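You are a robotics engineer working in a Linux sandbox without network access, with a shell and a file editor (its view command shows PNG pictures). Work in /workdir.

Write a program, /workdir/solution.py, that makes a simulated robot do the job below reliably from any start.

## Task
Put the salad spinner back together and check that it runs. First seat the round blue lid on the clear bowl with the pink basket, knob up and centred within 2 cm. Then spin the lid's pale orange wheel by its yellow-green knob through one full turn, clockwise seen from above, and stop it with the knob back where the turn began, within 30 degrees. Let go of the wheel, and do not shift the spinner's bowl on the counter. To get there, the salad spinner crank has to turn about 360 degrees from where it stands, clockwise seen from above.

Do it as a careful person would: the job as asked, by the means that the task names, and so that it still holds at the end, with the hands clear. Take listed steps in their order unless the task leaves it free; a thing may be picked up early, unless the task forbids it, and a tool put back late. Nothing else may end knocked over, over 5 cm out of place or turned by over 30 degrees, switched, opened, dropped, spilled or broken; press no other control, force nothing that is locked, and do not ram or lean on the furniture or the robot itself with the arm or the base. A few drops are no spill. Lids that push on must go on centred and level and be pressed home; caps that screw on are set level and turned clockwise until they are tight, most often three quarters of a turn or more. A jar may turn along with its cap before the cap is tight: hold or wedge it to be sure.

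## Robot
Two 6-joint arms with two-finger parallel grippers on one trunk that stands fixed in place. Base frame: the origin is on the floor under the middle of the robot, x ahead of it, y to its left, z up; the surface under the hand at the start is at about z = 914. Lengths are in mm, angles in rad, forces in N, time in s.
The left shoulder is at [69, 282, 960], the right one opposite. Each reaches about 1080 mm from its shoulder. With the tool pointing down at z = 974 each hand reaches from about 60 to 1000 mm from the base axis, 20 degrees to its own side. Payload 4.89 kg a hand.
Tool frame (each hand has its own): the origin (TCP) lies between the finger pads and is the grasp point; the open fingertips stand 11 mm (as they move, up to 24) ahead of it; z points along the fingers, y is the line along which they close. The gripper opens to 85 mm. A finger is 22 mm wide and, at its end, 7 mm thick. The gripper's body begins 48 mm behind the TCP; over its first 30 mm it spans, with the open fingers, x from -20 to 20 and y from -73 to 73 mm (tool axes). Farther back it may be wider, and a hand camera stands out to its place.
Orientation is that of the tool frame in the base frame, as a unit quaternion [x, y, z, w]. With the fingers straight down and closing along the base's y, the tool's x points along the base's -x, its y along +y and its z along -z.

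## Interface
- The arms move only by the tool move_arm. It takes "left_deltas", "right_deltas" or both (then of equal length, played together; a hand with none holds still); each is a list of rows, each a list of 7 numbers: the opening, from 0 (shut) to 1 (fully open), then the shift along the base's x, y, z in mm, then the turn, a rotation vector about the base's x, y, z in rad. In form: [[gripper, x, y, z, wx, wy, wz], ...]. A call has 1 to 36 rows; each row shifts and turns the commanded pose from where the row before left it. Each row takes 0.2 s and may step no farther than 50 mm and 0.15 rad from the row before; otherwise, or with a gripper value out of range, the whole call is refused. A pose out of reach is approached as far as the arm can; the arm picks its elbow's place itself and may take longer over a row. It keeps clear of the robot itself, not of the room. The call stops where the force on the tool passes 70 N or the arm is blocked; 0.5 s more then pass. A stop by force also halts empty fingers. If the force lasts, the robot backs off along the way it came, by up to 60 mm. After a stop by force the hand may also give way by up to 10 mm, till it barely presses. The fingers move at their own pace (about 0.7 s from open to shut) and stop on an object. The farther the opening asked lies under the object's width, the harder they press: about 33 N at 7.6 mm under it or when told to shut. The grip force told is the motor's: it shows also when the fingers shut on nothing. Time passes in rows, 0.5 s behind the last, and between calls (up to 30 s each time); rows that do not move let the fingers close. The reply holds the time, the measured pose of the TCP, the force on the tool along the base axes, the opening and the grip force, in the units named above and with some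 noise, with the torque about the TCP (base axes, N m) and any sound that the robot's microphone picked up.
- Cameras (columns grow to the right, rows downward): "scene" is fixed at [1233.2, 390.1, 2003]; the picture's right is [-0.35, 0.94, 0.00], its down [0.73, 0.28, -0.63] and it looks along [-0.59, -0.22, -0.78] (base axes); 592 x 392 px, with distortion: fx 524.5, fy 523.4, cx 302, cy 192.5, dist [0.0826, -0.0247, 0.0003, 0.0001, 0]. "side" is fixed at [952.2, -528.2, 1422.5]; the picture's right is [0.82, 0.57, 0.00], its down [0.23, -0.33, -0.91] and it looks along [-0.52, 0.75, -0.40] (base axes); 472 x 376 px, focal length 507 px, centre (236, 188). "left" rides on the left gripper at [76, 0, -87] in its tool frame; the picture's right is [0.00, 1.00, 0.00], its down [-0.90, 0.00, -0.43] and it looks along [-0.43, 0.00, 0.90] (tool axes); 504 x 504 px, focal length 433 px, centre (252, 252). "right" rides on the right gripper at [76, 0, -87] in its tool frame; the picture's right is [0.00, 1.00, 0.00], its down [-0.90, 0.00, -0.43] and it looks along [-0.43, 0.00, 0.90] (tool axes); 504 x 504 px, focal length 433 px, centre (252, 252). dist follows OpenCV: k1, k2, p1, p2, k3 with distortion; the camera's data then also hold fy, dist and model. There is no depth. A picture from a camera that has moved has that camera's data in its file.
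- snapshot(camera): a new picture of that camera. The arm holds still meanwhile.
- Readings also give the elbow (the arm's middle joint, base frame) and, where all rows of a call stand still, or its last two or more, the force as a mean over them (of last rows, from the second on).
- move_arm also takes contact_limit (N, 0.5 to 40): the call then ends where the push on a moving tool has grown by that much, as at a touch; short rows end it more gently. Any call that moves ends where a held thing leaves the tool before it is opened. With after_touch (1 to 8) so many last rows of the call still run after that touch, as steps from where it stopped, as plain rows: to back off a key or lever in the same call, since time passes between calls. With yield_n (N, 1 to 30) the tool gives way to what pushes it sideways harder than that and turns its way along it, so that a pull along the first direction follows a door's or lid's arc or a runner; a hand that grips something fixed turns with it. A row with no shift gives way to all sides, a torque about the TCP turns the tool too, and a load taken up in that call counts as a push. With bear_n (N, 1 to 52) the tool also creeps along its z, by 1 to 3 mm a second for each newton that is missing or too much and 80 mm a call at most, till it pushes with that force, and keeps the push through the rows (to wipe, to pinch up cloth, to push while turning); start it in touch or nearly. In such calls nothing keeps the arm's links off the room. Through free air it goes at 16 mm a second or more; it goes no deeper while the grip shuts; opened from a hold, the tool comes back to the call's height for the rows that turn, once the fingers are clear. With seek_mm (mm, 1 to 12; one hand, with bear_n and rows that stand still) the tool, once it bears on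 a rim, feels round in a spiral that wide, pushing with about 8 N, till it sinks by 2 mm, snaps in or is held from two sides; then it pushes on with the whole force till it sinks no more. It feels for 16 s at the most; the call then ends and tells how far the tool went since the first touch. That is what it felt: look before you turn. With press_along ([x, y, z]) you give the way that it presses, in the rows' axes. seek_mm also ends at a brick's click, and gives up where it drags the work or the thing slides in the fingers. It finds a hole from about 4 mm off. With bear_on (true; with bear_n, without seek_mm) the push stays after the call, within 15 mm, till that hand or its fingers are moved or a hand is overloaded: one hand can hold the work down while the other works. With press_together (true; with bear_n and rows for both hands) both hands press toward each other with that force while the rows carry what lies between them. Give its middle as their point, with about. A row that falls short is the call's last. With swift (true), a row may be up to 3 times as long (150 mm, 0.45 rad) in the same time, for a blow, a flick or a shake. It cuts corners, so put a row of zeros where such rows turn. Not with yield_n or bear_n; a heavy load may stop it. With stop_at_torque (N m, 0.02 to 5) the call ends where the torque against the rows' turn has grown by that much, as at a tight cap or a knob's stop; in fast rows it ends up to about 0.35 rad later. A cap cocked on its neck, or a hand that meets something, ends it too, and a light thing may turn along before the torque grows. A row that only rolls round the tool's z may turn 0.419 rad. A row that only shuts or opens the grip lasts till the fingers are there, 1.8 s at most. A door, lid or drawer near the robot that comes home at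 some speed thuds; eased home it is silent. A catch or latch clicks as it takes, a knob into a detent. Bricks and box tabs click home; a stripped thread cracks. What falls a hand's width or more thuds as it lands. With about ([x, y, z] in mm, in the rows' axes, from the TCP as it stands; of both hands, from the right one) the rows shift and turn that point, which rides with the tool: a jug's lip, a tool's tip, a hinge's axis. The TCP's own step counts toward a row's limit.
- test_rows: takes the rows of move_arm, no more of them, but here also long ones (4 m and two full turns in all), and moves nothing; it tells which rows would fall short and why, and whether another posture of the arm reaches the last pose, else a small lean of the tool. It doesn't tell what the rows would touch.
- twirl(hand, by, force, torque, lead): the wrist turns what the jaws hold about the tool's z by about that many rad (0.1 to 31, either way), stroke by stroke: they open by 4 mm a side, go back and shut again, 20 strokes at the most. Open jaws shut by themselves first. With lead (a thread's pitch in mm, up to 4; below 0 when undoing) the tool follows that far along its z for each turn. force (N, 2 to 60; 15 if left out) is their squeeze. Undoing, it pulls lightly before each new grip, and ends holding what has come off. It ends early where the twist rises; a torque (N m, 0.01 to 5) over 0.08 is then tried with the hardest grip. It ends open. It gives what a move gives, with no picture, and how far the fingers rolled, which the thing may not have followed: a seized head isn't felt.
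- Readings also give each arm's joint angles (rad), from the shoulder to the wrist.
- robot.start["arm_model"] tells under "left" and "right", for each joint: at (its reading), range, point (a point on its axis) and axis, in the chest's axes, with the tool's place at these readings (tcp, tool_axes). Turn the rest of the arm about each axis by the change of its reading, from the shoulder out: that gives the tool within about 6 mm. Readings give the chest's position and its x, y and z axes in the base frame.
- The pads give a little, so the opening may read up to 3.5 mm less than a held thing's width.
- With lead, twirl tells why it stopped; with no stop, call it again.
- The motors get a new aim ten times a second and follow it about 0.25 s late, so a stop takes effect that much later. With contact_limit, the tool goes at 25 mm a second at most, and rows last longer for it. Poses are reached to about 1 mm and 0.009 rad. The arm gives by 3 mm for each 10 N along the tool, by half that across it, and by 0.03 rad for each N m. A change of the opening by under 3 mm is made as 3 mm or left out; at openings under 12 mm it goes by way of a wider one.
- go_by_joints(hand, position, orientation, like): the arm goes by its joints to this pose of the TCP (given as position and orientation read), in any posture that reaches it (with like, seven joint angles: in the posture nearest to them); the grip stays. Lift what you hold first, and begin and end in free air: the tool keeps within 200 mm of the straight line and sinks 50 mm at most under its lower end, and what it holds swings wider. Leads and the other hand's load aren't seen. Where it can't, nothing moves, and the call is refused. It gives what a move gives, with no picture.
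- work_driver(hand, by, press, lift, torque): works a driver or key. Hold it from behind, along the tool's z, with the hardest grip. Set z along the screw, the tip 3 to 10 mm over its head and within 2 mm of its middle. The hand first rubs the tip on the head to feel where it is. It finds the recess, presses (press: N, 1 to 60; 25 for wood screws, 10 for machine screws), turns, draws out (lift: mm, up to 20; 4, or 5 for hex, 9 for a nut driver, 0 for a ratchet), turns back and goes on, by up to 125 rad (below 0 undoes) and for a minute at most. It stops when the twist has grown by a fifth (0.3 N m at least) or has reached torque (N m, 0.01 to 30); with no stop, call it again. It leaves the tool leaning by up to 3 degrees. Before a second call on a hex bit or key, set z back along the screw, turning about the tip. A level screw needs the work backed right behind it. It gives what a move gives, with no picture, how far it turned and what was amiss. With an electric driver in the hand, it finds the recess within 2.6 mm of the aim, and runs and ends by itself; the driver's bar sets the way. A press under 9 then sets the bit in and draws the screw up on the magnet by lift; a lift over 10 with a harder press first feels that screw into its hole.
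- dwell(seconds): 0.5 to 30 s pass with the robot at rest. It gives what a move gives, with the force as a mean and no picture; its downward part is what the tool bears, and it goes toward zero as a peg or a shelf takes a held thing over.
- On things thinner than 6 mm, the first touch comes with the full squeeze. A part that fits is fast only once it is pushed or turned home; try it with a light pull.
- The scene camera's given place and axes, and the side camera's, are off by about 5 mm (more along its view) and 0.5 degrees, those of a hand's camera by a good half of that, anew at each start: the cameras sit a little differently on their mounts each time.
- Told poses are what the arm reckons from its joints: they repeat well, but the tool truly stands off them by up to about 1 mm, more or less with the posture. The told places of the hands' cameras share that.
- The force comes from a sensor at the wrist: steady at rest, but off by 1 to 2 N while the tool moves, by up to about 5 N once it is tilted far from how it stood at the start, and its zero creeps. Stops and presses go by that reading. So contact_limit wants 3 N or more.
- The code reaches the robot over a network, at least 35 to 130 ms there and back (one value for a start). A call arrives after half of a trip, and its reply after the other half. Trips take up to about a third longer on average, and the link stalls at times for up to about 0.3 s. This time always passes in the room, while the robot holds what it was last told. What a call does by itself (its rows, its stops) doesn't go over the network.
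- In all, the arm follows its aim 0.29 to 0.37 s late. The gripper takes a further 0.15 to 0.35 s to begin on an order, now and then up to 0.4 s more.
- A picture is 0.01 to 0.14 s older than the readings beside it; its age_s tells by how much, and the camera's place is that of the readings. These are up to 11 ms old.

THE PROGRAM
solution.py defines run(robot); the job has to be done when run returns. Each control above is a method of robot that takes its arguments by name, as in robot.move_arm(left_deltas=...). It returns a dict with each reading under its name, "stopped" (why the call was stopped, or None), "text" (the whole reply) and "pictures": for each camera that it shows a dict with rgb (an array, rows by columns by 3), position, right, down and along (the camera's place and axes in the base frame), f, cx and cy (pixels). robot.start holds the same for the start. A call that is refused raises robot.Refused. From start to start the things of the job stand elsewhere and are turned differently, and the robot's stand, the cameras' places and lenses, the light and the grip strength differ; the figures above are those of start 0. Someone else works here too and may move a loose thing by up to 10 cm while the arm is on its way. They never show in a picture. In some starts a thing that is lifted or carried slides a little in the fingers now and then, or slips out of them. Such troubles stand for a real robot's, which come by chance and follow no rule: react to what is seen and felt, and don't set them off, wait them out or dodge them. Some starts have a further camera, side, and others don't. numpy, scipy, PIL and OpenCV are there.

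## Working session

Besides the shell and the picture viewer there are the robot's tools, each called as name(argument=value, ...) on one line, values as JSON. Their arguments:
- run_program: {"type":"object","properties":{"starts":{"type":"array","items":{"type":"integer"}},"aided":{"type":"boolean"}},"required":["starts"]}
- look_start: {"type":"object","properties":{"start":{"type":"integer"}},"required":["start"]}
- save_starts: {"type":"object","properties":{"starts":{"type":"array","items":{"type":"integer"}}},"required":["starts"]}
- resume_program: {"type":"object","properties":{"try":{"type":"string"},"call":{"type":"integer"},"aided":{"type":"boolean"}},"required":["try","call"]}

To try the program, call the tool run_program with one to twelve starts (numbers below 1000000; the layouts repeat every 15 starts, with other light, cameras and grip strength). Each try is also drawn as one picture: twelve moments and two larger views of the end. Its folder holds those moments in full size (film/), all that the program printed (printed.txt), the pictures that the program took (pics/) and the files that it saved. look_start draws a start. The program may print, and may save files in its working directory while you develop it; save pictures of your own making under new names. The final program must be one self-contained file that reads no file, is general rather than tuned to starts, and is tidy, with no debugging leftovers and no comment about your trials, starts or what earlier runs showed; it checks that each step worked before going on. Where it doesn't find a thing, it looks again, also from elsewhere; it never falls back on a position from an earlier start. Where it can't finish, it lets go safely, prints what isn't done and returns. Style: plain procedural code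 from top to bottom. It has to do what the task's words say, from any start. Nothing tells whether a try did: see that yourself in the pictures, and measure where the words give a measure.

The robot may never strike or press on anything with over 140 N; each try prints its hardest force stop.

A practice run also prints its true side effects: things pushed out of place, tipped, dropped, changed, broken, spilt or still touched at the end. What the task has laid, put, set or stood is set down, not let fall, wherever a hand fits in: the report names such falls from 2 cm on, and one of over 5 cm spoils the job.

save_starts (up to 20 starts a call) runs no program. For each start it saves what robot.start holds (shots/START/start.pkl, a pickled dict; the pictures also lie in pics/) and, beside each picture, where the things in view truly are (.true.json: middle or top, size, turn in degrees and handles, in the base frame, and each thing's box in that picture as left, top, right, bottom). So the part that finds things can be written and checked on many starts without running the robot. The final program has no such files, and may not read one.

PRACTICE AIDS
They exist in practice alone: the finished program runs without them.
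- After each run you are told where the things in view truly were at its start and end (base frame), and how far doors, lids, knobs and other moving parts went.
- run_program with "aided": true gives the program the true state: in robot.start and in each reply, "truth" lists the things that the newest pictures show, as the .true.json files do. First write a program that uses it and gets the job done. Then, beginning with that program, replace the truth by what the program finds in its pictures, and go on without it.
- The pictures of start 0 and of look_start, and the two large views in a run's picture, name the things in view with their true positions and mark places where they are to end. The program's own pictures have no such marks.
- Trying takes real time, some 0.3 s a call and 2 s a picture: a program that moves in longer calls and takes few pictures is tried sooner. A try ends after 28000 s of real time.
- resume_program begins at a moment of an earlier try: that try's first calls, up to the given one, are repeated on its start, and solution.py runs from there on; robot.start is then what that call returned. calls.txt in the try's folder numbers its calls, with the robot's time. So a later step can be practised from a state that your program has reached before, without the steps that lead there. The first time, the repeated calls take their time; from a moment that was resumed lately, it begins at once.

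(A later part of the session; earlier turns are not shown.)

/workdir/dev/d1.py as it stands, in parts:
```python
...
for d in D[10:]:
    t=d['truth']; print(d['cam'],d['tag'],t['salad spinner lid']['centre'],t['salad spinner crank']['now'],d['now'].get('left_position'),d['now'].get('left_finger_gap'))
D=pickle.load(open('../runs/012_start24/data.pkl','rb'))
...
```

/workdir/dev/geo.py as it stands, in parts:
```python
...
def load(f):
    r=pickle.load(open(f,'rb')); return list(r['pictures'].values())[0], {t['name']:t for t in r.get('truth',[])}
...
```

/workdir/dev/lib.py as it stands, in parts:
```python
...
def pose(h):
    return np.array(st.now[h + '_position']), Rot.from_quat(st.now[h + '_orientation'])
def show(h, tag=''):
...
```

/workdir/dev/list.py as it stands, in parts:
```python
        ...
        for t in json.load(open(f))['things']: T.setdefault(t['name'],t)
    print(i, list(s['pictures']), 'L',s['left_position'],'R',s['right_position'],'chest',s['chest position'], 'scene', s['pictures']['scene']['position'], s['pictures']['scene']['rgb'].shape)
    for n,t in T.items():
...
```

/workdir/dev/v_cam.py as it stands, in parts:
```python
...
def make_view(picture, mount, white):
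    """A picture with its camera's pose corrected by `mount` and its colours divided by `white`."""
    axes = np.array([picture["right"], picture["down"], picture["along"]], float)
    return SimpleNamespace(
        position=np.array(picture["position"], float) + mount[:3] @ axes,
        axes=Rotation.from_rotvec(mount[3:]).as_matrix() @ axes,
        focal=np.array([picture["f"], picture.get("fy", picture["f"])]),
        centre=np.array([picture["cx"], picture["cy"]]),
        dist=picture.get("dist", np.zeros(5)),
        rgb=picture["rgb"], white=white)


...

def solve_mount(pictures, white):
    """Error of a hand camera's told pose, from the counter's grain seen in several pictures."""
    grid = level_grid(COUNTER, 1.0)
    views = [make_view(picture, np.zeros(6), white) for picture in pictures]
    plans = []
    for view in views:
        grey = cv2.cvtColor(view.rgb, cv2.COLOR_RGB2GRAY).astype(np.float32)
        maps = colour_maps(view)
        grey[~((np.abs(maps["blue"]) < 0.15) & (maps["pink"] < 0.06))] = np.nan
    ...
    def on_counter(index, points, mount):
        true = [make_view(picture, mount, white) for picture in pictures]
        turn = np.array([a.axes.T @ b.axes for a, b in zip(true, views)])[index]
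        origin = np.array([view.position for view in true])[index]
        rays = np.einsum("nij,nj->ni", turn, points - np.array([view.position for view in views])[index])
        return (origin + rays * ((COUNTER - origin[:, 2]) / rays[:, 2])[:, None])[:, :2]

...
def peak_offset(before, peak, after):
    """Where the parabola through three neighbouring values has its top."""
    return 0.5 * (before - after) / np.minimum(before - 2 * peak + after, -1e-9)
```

```bash
cd /workdir/dev; cat > main.py <<'E'
"""Seat the salad spinner's lid on its bowl, then crank the lid's wheel through one clockwise turn.

The lid is carried by its knob. To crank, the knob is held loosely between the fingers while
the hand circles the wheel's axis, so that hardly any side force reaches the bowl.
Lengths are in mm and angles in rad, in the base frame.
"""
import itertools
from types import SimpleNamespace

import cv2
import numpy as np
from scipy.optimize import least_squares
from scipy.spatial.transform import Rotation

DEG = np.pi / 180
UP = np.array([0.0, 0.0, 1.0])
OTHER = {"left": "right", "right": "left"}
SIDE = {"left": 1, "right": -1}

# The spinner. Outlines are rings of (radius, height over the thing's underside).
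COUNTER = 914.0
RIM = COUNTER + 128.0
SEAT = RIM - 2.0                    # underside of the seated lid
LID_BODY = [(117.7, 0.0), (118.3, 17.0), (112.0, 32.0), (77.6, 36.6)]
LID_RECESS = [(77.6, 36.6)]
WHEEL = [(58.5, 38.5)]
KNOB = [(16.0, 41.0), (16.0, 63.0), (15.0, 64.3)]
BASKET = [(102.0, 118.0), (74.0, 18.0)]
WHEEL_OFFSET = 14.3                 # from the lid's middle to the wheel's axis
CRANK_RADIUS = 37.8                 # from the wheel's axis to the knob
KNOB_MIDDLE = 55.0                  # height at which the pads meet the knob
KNOB_WIDTH = 33.0

# The robot.
HAND_CAMERA = np.array([76.0, 0.0, -87.0])
FULL_GAP = 85.0
STRADDLE, CAGE = 0.62, 0.48         # openings to pass over the knob and to hold it loosely
MOST_STRETCH = 800.0                # from shoulder to wrist
MOST_TWIST = 150 * DEG              # of the wrist, either way

# Clearances.
HOVER = 45.0                        # of the hand over its place at the knob
LOW_LIFT = 15.0                     # of the carried lid over the counter
OVER_RIM = 18.0                     # of the carried lid over the bowl
BESIDE = 262.0                      # between the middles of lid and bowl, side by side


class CannotFinish(Exception):
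    """The job cannot go on; the message says why."""


# ---------------------------------------------------------------------------------- geometry

def unit(angle):
    return np.array([np.cos(angle), np.sin(angle), 0.0])


def bearing(vector):
    return np.arctan2(vector[1], vector[0])


def wrap(angle):
    return (angle + np.pi) % (2 * np.pi) - np.pi


def apart(a, b):
    """Level distance between two points."""
    return np.hypot(a[0] - b[0], a[1] - b[1])


def at_height(point, height):
    return np.array([point[0], point[1], height])


def spin(angle):
    return Rotation.from_rotvec(angle * UP)


def rings(outline, count=90):
    """Points on the rings of an outline, round the origin."""
    angles = np.linspace(0, 2 * np.pi, count, endpoint=False)
    circle = np.stack([np.cos(angles), np.sin(angles), np.zeros(count)], 1)
    return np.concatenate([radius * circle + height * UP for radius, height in outline])


def make_lid(state):
    """The lid from x, y, z of its underside, two tilts, and the bearings of its wheel and crank."""
    tilt = Rotation.from_rotvec([state[3], state[4], 0.0])
    axle = state[:3] + tilt.apply(WHEEL_OFFSET * unit(state[5]))
    knob = axle + tilt.apply(CRANK_RADIUS * unit(state[6]))
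    return SimpleNamespace(state=state, middle=state[:3], tilt=tilt, axle=axle, knob=knob,
                           wheel_angle=state[5] - state[6])


def moved_lid(lid, before, after):
    """Where a held lid is after the hand has gone from one pose to another."""
    turn = after[1] * before[1].inv()
    normal = (turn * lid.tilt).apply(UP)
    yaw = turn.as_rotvec()[2]
    middle = after[0] + turn.apply(lid.middle - before[0])
    return make_lid(np.r_[middle, np.cross(UP, normal)[:2], lid.state[5:] + yaw])


# ----------------------------------------------------------------------------------- pictures

def colour_cast(rgb):
    """A camera's colour cast, from a picture of mostly grey things."""
    pixels = cv2.blur(rgb, (5, 5)).reshape(-1, 3).astype(float)
    pixels = pixels[(pixels.min(1) > 30) & (pixels.max(1) < 245)]
    return np.median(pixels / pixels.mean(1, keepdims=True), axis=0) if len(pixels) else np.ones(3)


def make_camera(picture, mount):
    """A picture's camera, its told pose corrected by `mount` (a shift and a turn in its own axes)."""
    axes = np.array([picture["right"], picture["down"], picture["along"]], float)
    return SimpleNamespace(
        position=np.array(picture["position"], float) + mount[:3] @ axes,
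        axes=Rotation.from_rotvec(mount[3:]).as_matrix() @ axes,
        focal=np.array([picture["f"], picture.get("fy", picture["f"])]),
        centre=np.array([picture["cx"], picture["cy"]]),
        dist=picture.get("dist", np.zeros(5)))


def make_view(picture, mount, cast):
    """A camera with maps of how blue, pink and yellow-green its pixels are; NaN where they are black."""
    view = make_camera(picture, mount)
    raw = cv2.GaussianBlur(picture["rgb"].astype(np.float32), (0, 0), 0.8)
    burnt = np.clip((raw.min(2, keepdims=True) - 225) / 25, 0, 1)
    balanced = raw / (cast + burnt * (1 - cast)).astype(np.float32) + 10
    black = (raw.max(2) < 0.3 * np.percentile(raw.max(2), 75)).astype(np.uint8)
    balanced[cv2.dilate(black, np.ones((3, 3))) > 0] = np.nan
    r, g, b = np.moveaxis(balanced, 2, 0)
    view.blue = (b - r) / (b + r)
    view.green = np.minimum((1.5 * g - r - 0.5 * b) / (r + g), (g - b) / (g + b))
    view.pink = np.where(view.blue < 0.12, (r + 0.5 * b - 1.5 * g) / (r + g), np.nan)
    view.grey = np.where((np.abs(view.blue) < 0.15) & (view.pink < 0.06), g, np.nan)
    return view


def project(camera, points):
    """Pixel coordinates of points."""
    local = (points - camera.position) @ camera.axes.T
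    xy = local[..., :2] / np.maximum(local[..., 2:], 1.0)
    r2 = np.minimum((xy ** 2).sum(-1, keepdims=True), 1.0)
    return camera.centre + camera.focal * xy * (1 + camera.dist[0] * r2 + camera.dist[1] * r2 ** 2)


def sample(image, pixels):
    """An image's values at a table of pixel coordinates; NaN outside the image."""
    pixels = np.clip(pixels, -10, 10000).astype(np.float32)
    return cv2.remap(image, pixels[..., 0], pixels[..., 1], cv2.INTER_LINEAR, borderValue=np.nan)


def peak_offset(before, peak, after):
    """Where the parabola through three neighbouring values has its top."""
    return np.clip(0.5 * (before - after) / np.minimum(before - 2 * peak + after, -1e-9), -1, 1)


def work_area(height, cell):
    """A level grid of points over the area in front of the robot."""
    x, y = np.meshgrid(np.arange(300.0, 1100.0, cell), np.arange(-650.0, 650.0, cell))
    return np.stack([x, y, np.full(x.shape, height)], -1)


def match_grain(plan, other, half=18, search=14):
    """Yield (row, column, shift) for patches of one plan of the counter that are found in another."""
    wide = half + search
    for row, col in itertools.product(*(range(wide, size - wide, 20) for size in plan.shape)):
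        patch = plan[row - half:row + half + 1, col - half:col + half + 1]
        area = other[row - wide:row + wide + 1, col - wide:col + wide + 1]
        if patch.std() > 3 and area.std() > 3:
            score = cv2.matchTemplate(area, patch, cv2.TM_CCOEFF_NORMED)
            v, u = np.unravel_index(score.argmax(), score.shape)
            if score[v, u] > 0.75 and 0 < min(u, v) and max(u, v) < 2 * search:
                yield row, col, [u - search + peak_offset(*score[v, u - 1:u + 2]),
                                 v - search + peak_offset(*score[v - 1:v + 2, u]), 0.0]


def solve_mount(pictures, cast):
    """The mount error that makes the counter's grain agree between a hand's pictures, or None."""
    grid = work_area(COUNTER, 1.0)
    told = [make_view(picture, np.zeros(6), cast) for picture in pictures]
    plans = [sample(view.grey, project(view, grid)) for view in told]
    matches = [(i, j, grid[row, col], grid[row, col] + shift)
               for i, j in itertools.combinations(range(len(plans)), 2)
               for row, col, shift in match_grain(plans[i], plans[j])]
    if len(matches) < 40:
        return None
    first, second, here, there = map(np.array, zip(*matches))

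    def corrected(index, points, mount):
        true = [make_camera(picture, mount) for picture in pictures]
        turns = np.array([a.axes.T @ b.axes for a, b in zip(true, told)])[index]
        rays = np.einsum("nij,nj->ni", turns, points - np.array([view.position for view in told])[index])
        origins = np.array([camera.position for camera in true])[index]
        return (origins + rays * ((COUNTER - origins[:, 2:]) / rays[:, 2:]))[:, :2]

    def misfit(mount):
        gaps = corrected(first, here, mount) - corrected(second, there, mount)
        return np.r_[gaps.ravel(), mount / [5, 5, 5, 0.01, 0.01, 0.01]]

    mount = np.zeros(6)
    for loss in ("soft_l1", "cauchy"):
        mount = least_squares(misfit, mount, loss=loss, f_scale=0.5, x_scale="jac").x
    return mount if np.median(np.abs(misfit(mount))) < 0.8 else None


def locate(view, mask, height, inside, outside):
    """The place at that height where `mask` best covers the `inside` points and spares the `outside` ones."""
    mask = mask.astype(np.float32)
    places = work_area(height, 10.0).reshape(-1, 3)
    nearby = np.array([[x, y, 0.0] for x in range(-10, 11, 2) for y in range(-10, 11, 2)])
    for _ in range(2):
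        covered, spilt = (np.nan_to_num(sample(mask, project(view, places[:, None] + points))).mean(1)
                          for points in (inside, outside))
        score = covered - spilt
        best = places[score > score.max() - 0.01]
        best = best[np.linalg.norm(best - places[score.argmax()], axis=1) < 25].mean(0)
        places = best + nearby
    return score.max(), best


def spot_lid(view):
    """Rough middle of the lid's underside, on the counter or on the bowl, or None."""
    inside, outside = rings([(86, 35), (108, 32)], 24), rings([(30, 39), (128, 15), (140, 0)], 24)
    score, place = max((locate(view, view.blue > 0.07, height, inside, outside) for height in (COUNTER, SEAT)),
                       key=lambda found: found[0])
    return place if score > 0.35 else None


def spot_bowl(view):
    """Rough middle of the bowl's foot, or None."""
    inside, outside = rings([(98, 116), (85, 70), (68, 25)], 24), rings([(116, 120), (108, 70)], 24)
    score, place = locate(view, view.pink > 0.07, COUNTER, inside, outside)
    return place if score > 0.2 else None


def find_edges(view, image, points, search):
    """Look for a drop in `image` within `search` mm of the outline of the convex body on `points`."""
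    pixels = project(view, points)
    corner = cv2.convexHull(pixels.astype(np.float32), returnPoints=False)[:, 0]
    following = np.roll(corner, -1)
    sides = pixels[following] - pixels[corner]
    lengths = np.linalg.norm(sides, axis=1) + 1e-9
    along = np.linspace(0, lengths.sum(), 90, endpoint=False)
    side = np.searchsorted(np.cumsum(lengths), along, side="right")
    share = (1 - (np.cumsum(lengths)[side] - along) / lengths[side])[:, None]
    normals = sides[side][:, ::-1] * [1, -1] / lengths[side, None]
    outline = pixels[corner[side]] + share * sides[side]
    scale = np.linalg.norm(points.mean(0) - view.position) / view.focal[0]
    reach = max(3, round(search / scale)) + 2
    steps = np.arange(-reach, reach + 1.0)
    profile = sample(image, outline[:, None] + steps[:, None] * normals[:, None])
    drop = np.nan_to_num(profile[:, :-2] - profile[:, 2:])
    rows, peak = np.arange(len(drop)), drop[:, 1:-1].argmax(1) + 1
    offset = steps[peak + 1] + peak_offset(drop[rows, peak - 1], drop[rows, peak], drop[rows, peak + 1])
    visible = np.isfinite(profile[:, reach - 4:reach + 5]).all(1)
    keep = visible & (drop[rows, peak] > 0.015)
    return SimpleNamespace(start=corner[side][keep], end=following[side][keep], share=share[keep],
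                           normals=normals[keep], level=((outline * normals).sum(1) + offset)[keep],
                           scale=scale, visible=visible.sum())


def edge_misses(view, points, edges):
    """How far, in mm, a body's outline lies outside the edges found for it."""
    outline = project(view, points[edges.start] + edges.share * (points[edges.end] - points[edges.start]))
    return ((outline * edges.normals).sum(1) - edges.level) * edges.scale


def fit_outlines(view, images, bodies, guess, leeway):
    """Fit a state, so that the outlines of `bodies(state)` lie on edges in `images`.

    Returns the state and, for each body, the share of its visible outline that agrees.
    """
    state = guess
    for search, tolerance in ((9, 3.0), (6, 1.5), (4, 0.8), (3, 0.6)):
        found = [find_edges(view, image, points, search) for image, points in zip(images, bodies(state))]

        def misfit(trial):
            misses = np.concatenate([edge_misses(view, *pair) for pair in zip(bodies(trial), found)])
            return np.r_[np.sign(misses) * np.sqrt(np.log1p((misses / tolerance) ** 2)), (trial - guess) / leeway]

        state = least_squares(misfit, state, x_scale="jac", max_nfev=25).x
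    return state, [(np.abs(edge_misses(view, points, edges)) < 1.5 * max(1, edges.scale)).sum() / max(edges.visible, 25)
                   for points, edges in zip(bodies(state), found)]


def lid_bodies(state):
    lid = make_lid(state)
    parts = ((lid.middle, LID_BODY), (lid.middle, LID_RECESS), (lid.axle, WHEEL), (lid.knob, KNOB))
    return [origin + lid.tilt.apply(rings(outline)) for origin, outline in parts]


def fit_lid(view, guess, height_leeway, tilt_leeway):
    """The lid near a guessed state, or None where the picture doesn't bear it out."""
    leeway = np.array([20, 20, height_leeway, tilt_leeway, tilt_leeway, 0.3, 0.3])
    state, agreed = fit_outlines(view, (view.blue, view.blue, -view.blue, view.green), lid_bodies, guess, leeway)
    body, recess, wheel, knob = agreed
    return make_lid(state) if wheel > 0.55 and knob > 0.3 and max(body, recess) > 0.45 else None


def best_bearing(view, image, middle, radius, disc):
    """The bearing from `middle` at which a disc of points, `radius` away, finds the most in `image`."""
    angles = np.arange(0, 360, 4) * DEG
    places = middle + radius * np.array([unit(angle) for angle in angles])
    return angles[np.nan_to_num(sample(image, project(view, places[:, None] + disc))).mean(1).argmax()]


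def measure_lid(view, place):
    """The whole state of the lid that was spotted at `place`, or None."""
    wheel = best_bearing(view, -np.clip(view.blue, -0.05, 0.1), place, WHEEL_OFFSET, rings([(48, 38), (55, 38)], 36))
    crank = best_bearing(view, view.green, place + WHEEL_OFFSET * unit(wheel), CRANK_RADIUS,
                         rings([(5, 64), (13, 64), (13, 45)], 12))
    lid = fit_lid(view, np.r_[place, 0, 0, wheel, crank], 30, 15 * DEG)
    if lid is not None and lid.tilt.magnitude() < 5 * DEG:
        for height, tilt_leeway in ((COUNTER, 0.02 * DEG), (SEAT, 0.3 * DEG)):
            if abs(lid.middle[2] - height) < 8:
                return fit_lid(view, np.r_[lid.middle[:2], height, 0, 0, lid.state[5:]], 0.1, tilt_leeway)
    return lid


def measure_bowl(view, place, outline):
    """The middle of the bowl's foot, from an outline of the basket that was spotted at `place`, or None."""
    def bodies(xy):
        return [at_height(xy, COUNTER) + rings(outline)]

    xy, (agreed,) = fit_outlines(view, (view.pink,), bodies, place[:2], 20.0)
    return at_height(xy, COUNTER) if agreed > 0.4 else None


# ------------------------------------------------------------------------------------- motion

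def pose_of(rig, hand):
    return np.array(rig.now[hand + "_position"], float), Rotation.from_quat(rig.now[hand + "_orientation"])


def heading(rig, hand, point):
    """The bearing of a point from an arm's base."""
    return bearing(point - rig.base[hand])


def facing(towards, lean=0.0, twist=0.0):
    """Fingers down with the camera looking along `towards`; then twisted, and leant that way."""
    return spin(towards) * Rotation.from_rotvec([0, -lean, 0]) * spin(twist) * Rotation.from_quat([0, 1, 0, 0])


def reaches(rig, hand, position, orientation):
    """Whether the arm takes this pose with its elbow still bent."""
    wrist = position - orientation.apply([0, 0, 242.0])
    out = np.sqrt(max(apart(wrist, rig.base[hand]) ** 2 - 134.0 ** 2, 0)) - 100.0
    return np.hypot(out, wrist[2] - rig.base[hand][2]) < MOST_STRETCH


def follow(rig, hand, poses, step=40.0, **limits):
    """Lead a hand through poses on straight lines. Returns whether it arrived without being stopped."""
    rows, (position, orientation) = [], pose_of(rig, hand)
    for goal, turned in poses:
        shift, turn = goal - position, (turned * orientation.inv()).as_rotvec()
        count = int(max(np.linalg.norm(shift) / step, np.linalg.norm(turn) / 0.14)) + 1
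        rows += [[rig.opening[hand], *(shift / count).tolist(), *(turn / count).tolist()]] * count
        position, orientation = goal, turned
    for first in range(0, len(rows), 36):
        rig.now = rig.robot.move_arm(**{hand + "_deltas": rows[first:first + 36]}, **limits)
        if rig.now["stopped"]:
            return False
    return np.linalg.norm(pose_of(rig, hand)[0] - position) < 6


def rise(rig, hand, by, **limits):
    position, orientation = pose_of(rig, hand)
    return follow(rig, hand, [(position + by * UP, orientation)], **limits)


def set_opening(rig, hand, opening):
    if opening != rig.opening[hand]:
        rig.opening[hand] = opening
        rig.now = rig.robot.move_arm(**{hand + "_deltas": [[opening, 0, 0, 0, 0, 0, 0]] * 2})


def travel(rig, hand, position, orientation):
    """Take an empty hand to a pose in free air, going up first where it is low among the things."""
    start, held = pose_of(rig, hand)
    way = [(position, orientation)]
    if start[2] < SEAT + 110:
        clear = start + (SEAT + 110 - start[2]) * UP
        while not reaches(rig, hand, clear, held):
            clear = clear - 10 * unit(heading(rig, hand, start))
        way.insert(0, (clear, held))
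    return follow(rig, hand, way)


def park(rig, hand):
    """Take a hand back to its own side, out of the way."""
    position = np.array([400.0, 450.0 * SIDE[hand], 1250.0])
    if np.linalg.norm(pose_of(rig, hand)[0] - position) > 20:
        travel(rig, hand, position, facing(0.0))


# ------------------------------------------------------------------------------------ looking

def snapshot(rig, camera):
    """A picture taken once the arms have come to rest."""
    rig.now = rig.robot.dwell(seconds=0.5)
    return rig.robot.snapshot(camera=camera)["pictures"][camera]


def look(rig, camera):
    return make_view(snapshot(rig, camera), rig.mount[camera], rig.cast[camera])


def look_at(rig, hand, target, distance, lean=0.0, aside=0.0):
    """A hand's view of `target`, clear of the fingers, from as steeply above as `lean` and the reach allow."""
    in_tool = HAND_CAMERA + distance * np.array([-0.3, 0.0, 0.954])
    for lean in np.arange(lean, 65 * DEG, 2 * DEG):
        orientation = facing(heading(rig, hand, target) + aside, lean)
        position = target - orientation.apply(in_tool)
        if reaches(rig, hand, position, orientation):
            travel(rig, hand, position, orientation)
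            break
    set_opening(rig, hand, 1.0)
    return look(rig, hand)


def calibrate(rig, hand):
    """Find how a hand's camera really sits on its mount; where that fails, its told pose has to do."""
    stations = ((560, 1190, -55, 0), (560, 1320, 0, 0), (560, 1190, 55, 0), (660, 1195, 0, 0), (520, 1200, 0, 20))
    pictures = []
    for y in (200.0, 100.0):
        for x, z, towards, lean in stations:
            travel(rig, hand, np.array([x, y * SIDE[hand], z]), facing(towards * DEG, lean * DEG))
            pictures.append(snapshot(rig, hand))
        mount = solve_mount(pictures, rig.cast[hand])
        if mount is not None:
            rig.mount[hand] = mount
            break
    park(rig, hand)


def places_to_look(rig, spot, last_seen):
    """Where a thing was last seen, then where the fixed cameras see it, then all over the counter."""
    if last_seen is not None:
        yield last_seen
    for camera in rig.fixed_cameras:
        place = spot(look(rig, camera))
        if place is not None:
            yield place
    for x, y in itertools.product((650.0, 820.0), (-200.0, 50.0, 300.0)):
        yield np.array([x, y, COUNTER])


def search(rig, hand, spot, measure, top, last_seen):
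    """Find and measure a thing, `top` high, with a hand's camera; None if it is nowhere to be seen."""
    park(rig, OTHER[hand])
    for place in places_to_look(rig, spot, last_seen):
        for distance, aside in ((350, 0), (350, 0), (310, 25), (390, -25)):
            aimed = place
            view = look_at(rig, hand, aimed + top * UP, distance, aside=aside * DEG)
            place = spot(view)
            if place is None:
                break
            found = measure(view, place) if np.linalg.norm(place - aimed) < 40 else None
            if found is not None:
                return found
    return None


def find_bowl(rig, hand, last_seen=None):
    bowl = search(rig, hand, spot_bowl, lambda view, place: measure_bowl(view, place, BASKET[:1]), 118, last_seen)
    if bowl is None:
        raise CannotFinish("the bowl is nowhere to be seen")
    return bowl


def find_lid(rig, hand, last_seen=None):
    lid = search(rig, hand, spot_lid, measure_lid, 35, last_seen)
    if lid is None:
        raise CannotFinish("the lid is nowhere to be seen lying knob up")
    return lid


def check_bowl(rig, hand, bowl):
    """Look under the lid from the side. Returns the bowl's place, which is new only if it has moved."""
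    for lean, aside in ((52, 0), (46, 15), (58, -15)):
        view = look_at(rig, hand, bowl + 85 * UP, 480, lean * DEG, aside * DEG)
        place = spot_bowl(view)
        seen = None if place is None else measure_bowl(view, place, BASKET)
        if seen is not None:
            return seen if apart(seen, bowl) > 6 else bowl
    return bowl


# ----------------------------------------------------------------------------- moving the lid

def grip_pose(lid, orientation, higher=0.0):
    """The hand's pose with the knob between its pads; `orientation` is meant for a level lid."""
    lean = np.arccos(min(1.0, -orientation.apply(UP)[2]))
    from_knob = (KNOB_MIDDLE + higher + 7 * lean) * UP - orientation.apply(10 * UP)
    return lid.knob + lid.tilt.apply(from_knob), lid.tilt * orientation


def carry_pose(rig, hand, lid, held, place):
    """The pose that brings the lid, held in the pose `held`, level to `place`; the hand turns with its arm."""
    turn = spin(heading(rig, hand, place) - heading(rig, hand, lid.middle)) * lid.tilt.inv()
    return place + turn.apply(held[0] - lid.middle), turn * held[1]


def clears_bowl(pose, bowl):
    """Whether the hand's camera, which stands out from it, stays off the bowl."""
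    camera = pose[0] + pose[1].apply(HAND_CAMERA)
    return camera[2] > RIM + 40 or apart(camera, bowl) > 155


def beside_places(lid, bowl):
    """Places next to the bowl on the lid's side, from the nearest on towards the robot, but on the counter."""
    towards = bearing(lid.middle - bowl)
    places = [bowl + BESIDE * unit(towards + np.sign(towards) * swing * DEG) for swing in (0, 10, 20, 30)]
    return places[:1] + [place for place in places[1:] if place[0] > min(lid.middle[0], bowl[0]) - 40]


def plan_with(rig, hand, lid, bowl, lean, route):
    """A plan to take the knob with that lean and bring the lid along `route`, or None if it can't be done."""
    orientation = facing(heading(rig, hand, lid.middle), lean)
    held = grip_pose(lid, orientation)
    poses = [held, grip_pose(lid, orientation, HOVER)] + [carry_pose(rig, hand, lid, held, place) for place in route]
    if all(reaches(rig, hand, *pose) and clears_bowl(pose, bowl) for pose in poses):
        return SimpleNamespace(hand=hand, orientation=orientation, route=route)
    return None


def plan_carry(rig, lid, bowl):
    """Plan to bring the lid over the bowl or, where neither arm reaches both, next to the bowl."""
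    hands = sorted(OTHER, key=lambda hand: apart(bowl, rig.base[hand]))
    leans = np.arange(0, 21, 4) * DEG
    high, low = RIM + OVER_RIM, COUNTER + LOW_LIFT
    places = beside_places(lid, bowl)
    if lid.middle[2] > COUNTER + 8:
        high = max(high, lid.middle[2] + OVER_RIM)
        routes = [[at_height(lid.middle, high), at_height(bowl, high)]]
    else:
        routes = [[at_height(place, low), at_height(place, high), at_height(bowl, high)] for place in places]
    options = [(hand, lean, route) for lean in leans for hand in hands for route in routes]
    if apart(lid.middle, places[-1]) > 15:
        nearer = [at_height(places[-1], max(low, lid.middle[2] + LOW_LIFT))]
        options += [(hands[1], lean, nearer) for lean in leans]
    for hand, lean, route in options:
        plan = plan_with(rig, hand, lid, bowl, lean, route)
        if plan is not None:
            return plan
    raise CannotFinish("the arms cannot reach the lid and the bowl")


def straddle_knob(rig, hand, lid, orientation, higher=0.0):
    """Bring the open fingers down round the knob. Returns the lid as last seen, or None if it has moved."""
    set_opening(rig, hand, STRADDLE)
    for _ in range(3):
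        above = grip_pose(lid, orientation, HOVER)
        if not follow(rig, hand, [above]):
            return None
        lid = fit_lid(look(rig, hand), lid.state, 0.3, 0.2 * DEG)
        if lid is None:
            return None
        if apart(grip_pose(lid, orientation, HOVER)[0], above[0]) < 3:
            break
    else:
        return None
    goal = grip_pose(lid, orientation, higher)
    follow(rig, hand, [goal], step=5, contact_limit=5)
    lid = fit_lid(look(rig, hand), lid.state, 0.3, 0.2 * DEG)
    if lid is not None and np.linalg.norm(grip_pose(lid, orientation, higher)[0] - pose_of(rig, hand)[0]) < 4.5:
        return lid
    rise(rig, hand, HOVER)
    return None


def holds_knob(rig, hand):
    return rig.opening[hand] == 0 and abs(rig.now[hand + "_finger_gap"] - KNOB_WIDTH) < 5


def lid_in_hand(rig, hand, expected):
    """The held lid as the hand's camera sees it, or None if it no longer hangs about as expected."""
    view = look(rig, hand)
    lid = fit_lid(view, expected.state, 3, 2 * DEG) if holds_knob(rig, hand) else None
    if lid is None or expected.knob[2] - lid.knob[2] > 8 or (lid.tilt * expected.tilt.inv()).magnitude() > 8 * DEG:
        return None
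    return lid


def carry(rig, hand, lid, places):
    """Carry the held lid level through places. Returns it as seen there, or None if it has slipped."""
    held = pose_of(rig, hand)
    poses = [carry_pose(rig, hand, lid, held, place) for place in places]
    if not all(reaches(rig, hand, pose[0] - 10 * UP, pose[1]) for pose in poses):
        return None
    if not follow(rig, hand, poses, step=25):
        return None
    return lid_in_hand(rig, hand, moved_lid(lid, held, poses[-1]))


def let_go(rig, hand):
    """Lower what the hand holds till it rests, open the fingers and lift them off."""
    if holds_knob(rig, hand):
        rise(rig, hand, COUNTER + KNOB_MIDDLE - pose_of(rig, hand)[0][2], step=3, contact_limit=4)
    set_opening(rig, hand, STRADDLE)
    rise(rig, hand, HOVER)


def move_lid(rig, plan, lid, bowl):
    """Take the lid by its knob and set it down at the end of the plan's route. Returns the bowl's place."""
    hand = plan.hand
    lid = straddle_knob(rig, hand, lid, plan.orientation)
    if lid is None:
        return bowl
    set_opening(rig, hand, 0.0)
    if holds_knob(rig, hand):
        held = pose_of(rig, hand)
        lifted = (held[0] + LOW_LIFT * UP, held[1])
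        follow(rig, hand, [lifted], step=5)
        lid = lid_in_hand(rig, hand, moved_lid(lid, held, lifted))
        for leg in (plan.route[:1], plan.route[1:]):
            if lid is not None and leg:
                lid = carry(rig, hand, lid, leg)
        if lid is not None and len(plan.route) > 1:
            bowl = check_bowl(rig, OTHER[hand], bowl)
            for _ in range(3):
                if lid is not None:
                    lid = carry(rig, hand, lid, [at_height(bowl, RIM + 10)])
                if lid is None or apart(lid.middle, bowl) < 1.0:
                    break
    let_go(rig, hand)
    return bowl


def is_seated(lid, bowl, tolerance):
    return apart(lid.middle, bowl) < tolerance and abs(lid.middle[2] - SEAT) < 5 and lid.tilt.magnitude() < 4 * DEG


# ----------------------------------------------------------------------------------- cranking

def crank(rig, hand, lid, by):
    """Push the knob round by up to about half a turn, clockwise if `by` is positive."""
    towards = heading(rig, hand, lid.axle)
    farthest = make_lid(np.r_[lid.state[:6], towards])
    lean = next((lean for lean in np.arange(0, 18, 2) * DEG
                 if reaches(rig, hand, *grip_pose(farthest, facing(towards, lean), 20))), 18 * DEG)
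    higher = 4 + 25 * lean

    # The fingers close along the knob's path; they are alike, so the wrist's range can be centred on the stroke.
    twist = wrap(2 * (lid.state[6] - towards - by / 2)) / 2 + by / 2
    first, last = np.clip([twist, twist - by], -MOST_TWIST, MOST_TWIST)
    lid = straddle_knob(rig, hand, lid, facing(towards, lean, first), higher)
    if lid is None:
        return
    set_opening(rig, hand, CAGE)

    # The hand runs ahead of the knob by the play between the fingers, and goes back by it at the end.
    play = np.sign(by) * (CAGE * FULL_GAP - KNOB_WIDTH) / 2 / CRANK_RADIUS
    poses = []
    for share in np.linspace(0, 1, int(abs(by) / (5.5 * DEG)) + 2)[1:]:
        ahead = make_lid(np.r_[lid.state[:6], lid.state[6] - share * (by + play)])
        poses.append(grip_pose(ahead, facing(towards, lean, first + share * (last - first)), higher))
    poses.append(grip_pose(make_lid(np.r_[lid.state[:6], lid.state[6] - by]), facing(towards, lean, last), higher))
    follow(rig, hand, poses)
    set_opening(rig, hand, STRADDLE)
    rise(rig, hand, HOVER)


# ------------------------------------------------------------------------------------ the job

def seat_lid(rig, lid, bowl):
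    """Work on till the lid is seen to be seated. Returns the lid and the bowl's place."""
    near = min(OTHER, key=lambda hand: apart(bowl, rig.base[hand]))
    hand, times_on_bowl = near, 0
    for _ in range(12):
        if lid.middle[2] > COUNTER + 60:
            times_on_bowl += 1
            if not is_seated(lid, bowl, 4):
                bowl = check_bowl(rig, OTHER[hand], bowl)
            if is_seated(lid, bowl, 4 if times_on_bowl < 3 else 12):
                return lid, bowl
        elif times_on_bowl:
            bowl = find_bowl(rig, near, bowl)
        plan = plan_carry(rig, lid, bowl)
        park(rig, OTHER[plan.hand])
        if plan.hand == hand:
            bowl = move_lid(rig, plan, lid, bowl)
        hand = plan.hand
        last_seen = lid.middle
        position = pose_of(rig, hand)[0]
        if position[2] < SEAT + 125:
            last_seen = at_height(position, SEAT if position[2] > SEAT + 60 else COUNTER)
        lid = find_lid(rig, hand, last_seen)
    raise CannotFinish("the lid would not stay seated")


def do_job(rig):
    for hand in OTHER:
        park(rig, hand)
    for hand in OTHER:
        calibrate(rig, hand)
    bowl = find_bowl(rig, "left")
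    hand = min(OTHER, key=lambda name: apart(bowl, rig.base[name]))
    lid = find_lid(rig, hand)
    first_angle = lid.wheel_angle

    lid, bowl = seat_lid(rig, lid, bowl)
    rig.undone = "the wheel has not made its full turn"
    hand = min(OTHER, key=lambda name: apart(bowl, rig.base[name]))
    lid = find_lid(rig, hand, lid.middle)
    turned = wrap(lid.wheel_angle - first_angle)
    goal = 2 * np.pi + turned / 2
    for _ in range(8):
        if abs(goal - turned) < 8 * DEG:
            break
        by = goal - turned if abs(goal - turned) < 200 * DEG else np.pi
        before = lid.wheel_angle
        crank(rig, hand, lid, by)
        lid = find_lid(rig, hand, lid.middle)
        turned += by / 2 + wrap(lid.wheel_angle - before - by / 2)
    else:
        raise CannotFinish("the wheel would not follow")
    print(f"Done: the lid sits {apart(lid.middle, bowl):.1f} mm off the bowl's middle, "
          f"and the wheel has turned {turned / DEG:.0f} degrees clockwise.")


def run(robot):
    start = robot.start
    cameras = list(start["pictures"])
    rig = SimpleNamespace(
        robot=robot, now=start, opening={"left": 1.0, "right": 1.0},
        base={hand: np.add(start["chest position"], start["arm_model"][hand]["point"][0]) for hand in OTHER},
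        cast={camera: colour_cast(start["pictures"][camera]["rgb"]) for camera in cameras},
        mount={camera: np.zeros(6) for camera in cameras},
        fixed_cameras=[camera for camera in cameras if camera not in OTHER],
        undone="the lid is not seated and the wheel is not turned")
    try:
        do_job(rig)
    except (CannotFinish, robot.Refused) as reason:
        print(f"Not finished: {rig.undone}; {reason}.")
    for hand in OTHER:
        if rig.opening[hand] == 0:
            let_go(rig, hand)
        park(rig, hand)
E
cat > t_vis.py <<'E'
import pickle, time, sys
from main import *
import main
np.set_printoptions(precision=1,suppress=True,linewidth=170)
M=pickle.load(open('mounts.pkl','rb'))
fo=main.fit_outlines; AG=[]
def spy(*a):
    r=fo(*a); AG.append(np.round(r[1],2).tolist()); return r
main.fit_outlines=spy
def tstate(T):
    l=T['salad spinner lid']; c=T['salad spinner crank']
    L=np.array(l['centre'])-[0,0,17]; y=np.radians(l['yaw'])
    return np.r_[L,0,0,y+np.radians(146.2),y-np.radians(c['now'])]
for s in map(int,sys.argv[1:]):
    D=pickle.load(open(f'../runs/012_start{s}/data.pkl','rb'))
    for d in D:
        if d['cam'] not in('left','right') or d['tag'] in('cal','start'): continue
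        v=make_view(d['pic'],*M[s,d['cam']]); T=d['truth']; tag=d['tag']; ts=tstate(T); B=np.array(T['salad spinner']['centre'])-[0,0,64]
        t=time.time(); AG.clear()
        if tag=='lid':
            p=spot_lid(v); l=measure_lid(v,p); o=(p-ts[:3], None if l is None else np.r_[l.state[:3]-ts[:3],np.degrees(wrap(l.state[3:]-ts[3:]))])
        elif tag in('near','held','around'):
            l=fit_lid(v,ts+[2,-2,0,0,0,0.05,-0.05],*((3,2*DEG) if tag=='held' else (.3,.2*DEG))); o=(None if l is None else np.r_[l.state[:3]-ts[:3],np.degrees(wrap(l.state[3:]-ts[3:]))],)
        else:
            p=spot_bowl(v); b=None if p is None else measure_bowl(v,p,BASKET[:1] if tag=='bowl' else BASKET); o=(None if p is None else (p-B)[:2], None if b is None else (b-B)[:2])
        print(s,d['cam'][0],tag,*o,AG[-1:], )
E
python3 t_vis.py 24 23
```

```text
24 r lid [1. 2. 0.] [-0.9  1.  -0.2 -0.   0.   0.5  1. ] [[0.82, 1.0, 1.0, 0.71]]
24 l bowl [-5.  0.] [-0.9 -0.6] [[0.87]]
24 l bowl [-1. -3.] [-0.4 -0.8] [[0.86]]
24 l lid [ 2. -3.  0.] [-1.1 -0.3  0.   0.   0.  -3.1 -0.2] [[0.93, 1.0, 0.75, 1.0]]
24 l near [-0.8  0.5  0.3  0.1  0.1 -3.9 -1. ] [[0.76, 1.0, 0.77, 1.0]]
24 l around [-1.2  1.   0.3  0.  -0.1 -5.6 -0.5] [[0.36, 0.52, 0.88, 1.0]]
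24 l held [-1.3  1.5  0.8  0.3  0.5 -2.3 -1.7] [[0.48, 0.83, 0.76, 1.0]]
24 l held [-2.4  3.   1.3  0.   0.2 -8.  -2.6] [[0.32, 0.56, 0.92, 1.0]]
24 l held [-2.5  2.5  0.7  0.2  0.3 -8.6 -2.6] [[0.32, 0.52, 0.92, 1.0]]
24 l held [-2.3  2.5  1.   0.1  0.  -9.2 -2.2] [[0.28, 0.56, 0.95, 1.0]]
24 r watch [5. 3.] [-0.8  2.2] [[0.46]]
24 r watch [15.  19.5] [0.8 0.9] [[0.58]]
24 l around [-1.3 -0.2  0.4  0.  -0.1 -3.7 -0.7] [[0.4, 0.6, 0.88, 1.0]]
24 l near [-1.1 -0.3  0.6 -0.  -0.  -3.9 -1.4] [[0.76, 1.0, 0.79, 1.0]]
24 r seated [11.7 24.1] None [[0.22]]
24 l lid [0.4 1.4 1. ] [-2.1 -0.8  1.  -0.2 -0.1 -2.1 -0.5] [[0.82, 1.0, 0.86, 0.96]]
23 r lid [0.7 2.7 0. ] [-1.2 -0.8  0.2  0.  -0.  -1.6  0.4] [[0.89, 1.0, 0.88, 0.97]]
23 l bowl [-5.  2.] [-0.3  0.3] [[0.87]]
23 l bowl [2. 0.] [0.5 0.2] [[0.84]]
23 l lid [ 1.  -2.7  0. ] [ 0.2  0.1  0.1  0.   0.  -1.4 -0.6] [[0.89, 1.0, 0.91, 0.9]]
23 l near [-0.6  0.7  0.7  0.1  0.1 -0.   0. ] [[0.97, 1.0, 0.91, 0.99]]
23 l around [-0.2  0.6  0.4  0.   0.2  1.7  0.1] [[0.52, 0.97, 0.85, 1.0]]
23 l held [-0.4 -0.1  1.  -0.1  0.4  1.7 -0. ] [[0.36, 1.0, 0.87, 1.0]]
23 l held [ 0.   0.9  0.5 -0.   0.4  1.8 -0.1] [[0.36, 1.0, 0.87, 1.0]]
23 l held [-0.5  0.8  0.4  0.   0.4  1.8 -0.1] [[0.36, 1.0, 0.85, 1.0]]
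23 r watch [8.3 2.7] None [[0.4]]
23 r watch [ 8. 16.] [-1.5 -1.6] [[0.54]]
23 l around [ 0.  -0.   0.7 -0.1 -0.2  2.8  0.9] [[0.48, 0.97, 0.85, 1.0]]
23 l near [-0.4  0.1  0.6 -0.  -0.3  1.   0.7] [[0.94, 0.91, 0.91, 0.98]]
23 r seated [ 2. 12.] [-1.1 -1.3] [[0.54]]
23 l lid [2.5 3.  0. ] [-0.1  0.1  0.1 -0.  -0.7 -0.9  0.8] [[0.79, 1.0, 0.92, 0.96]]
```

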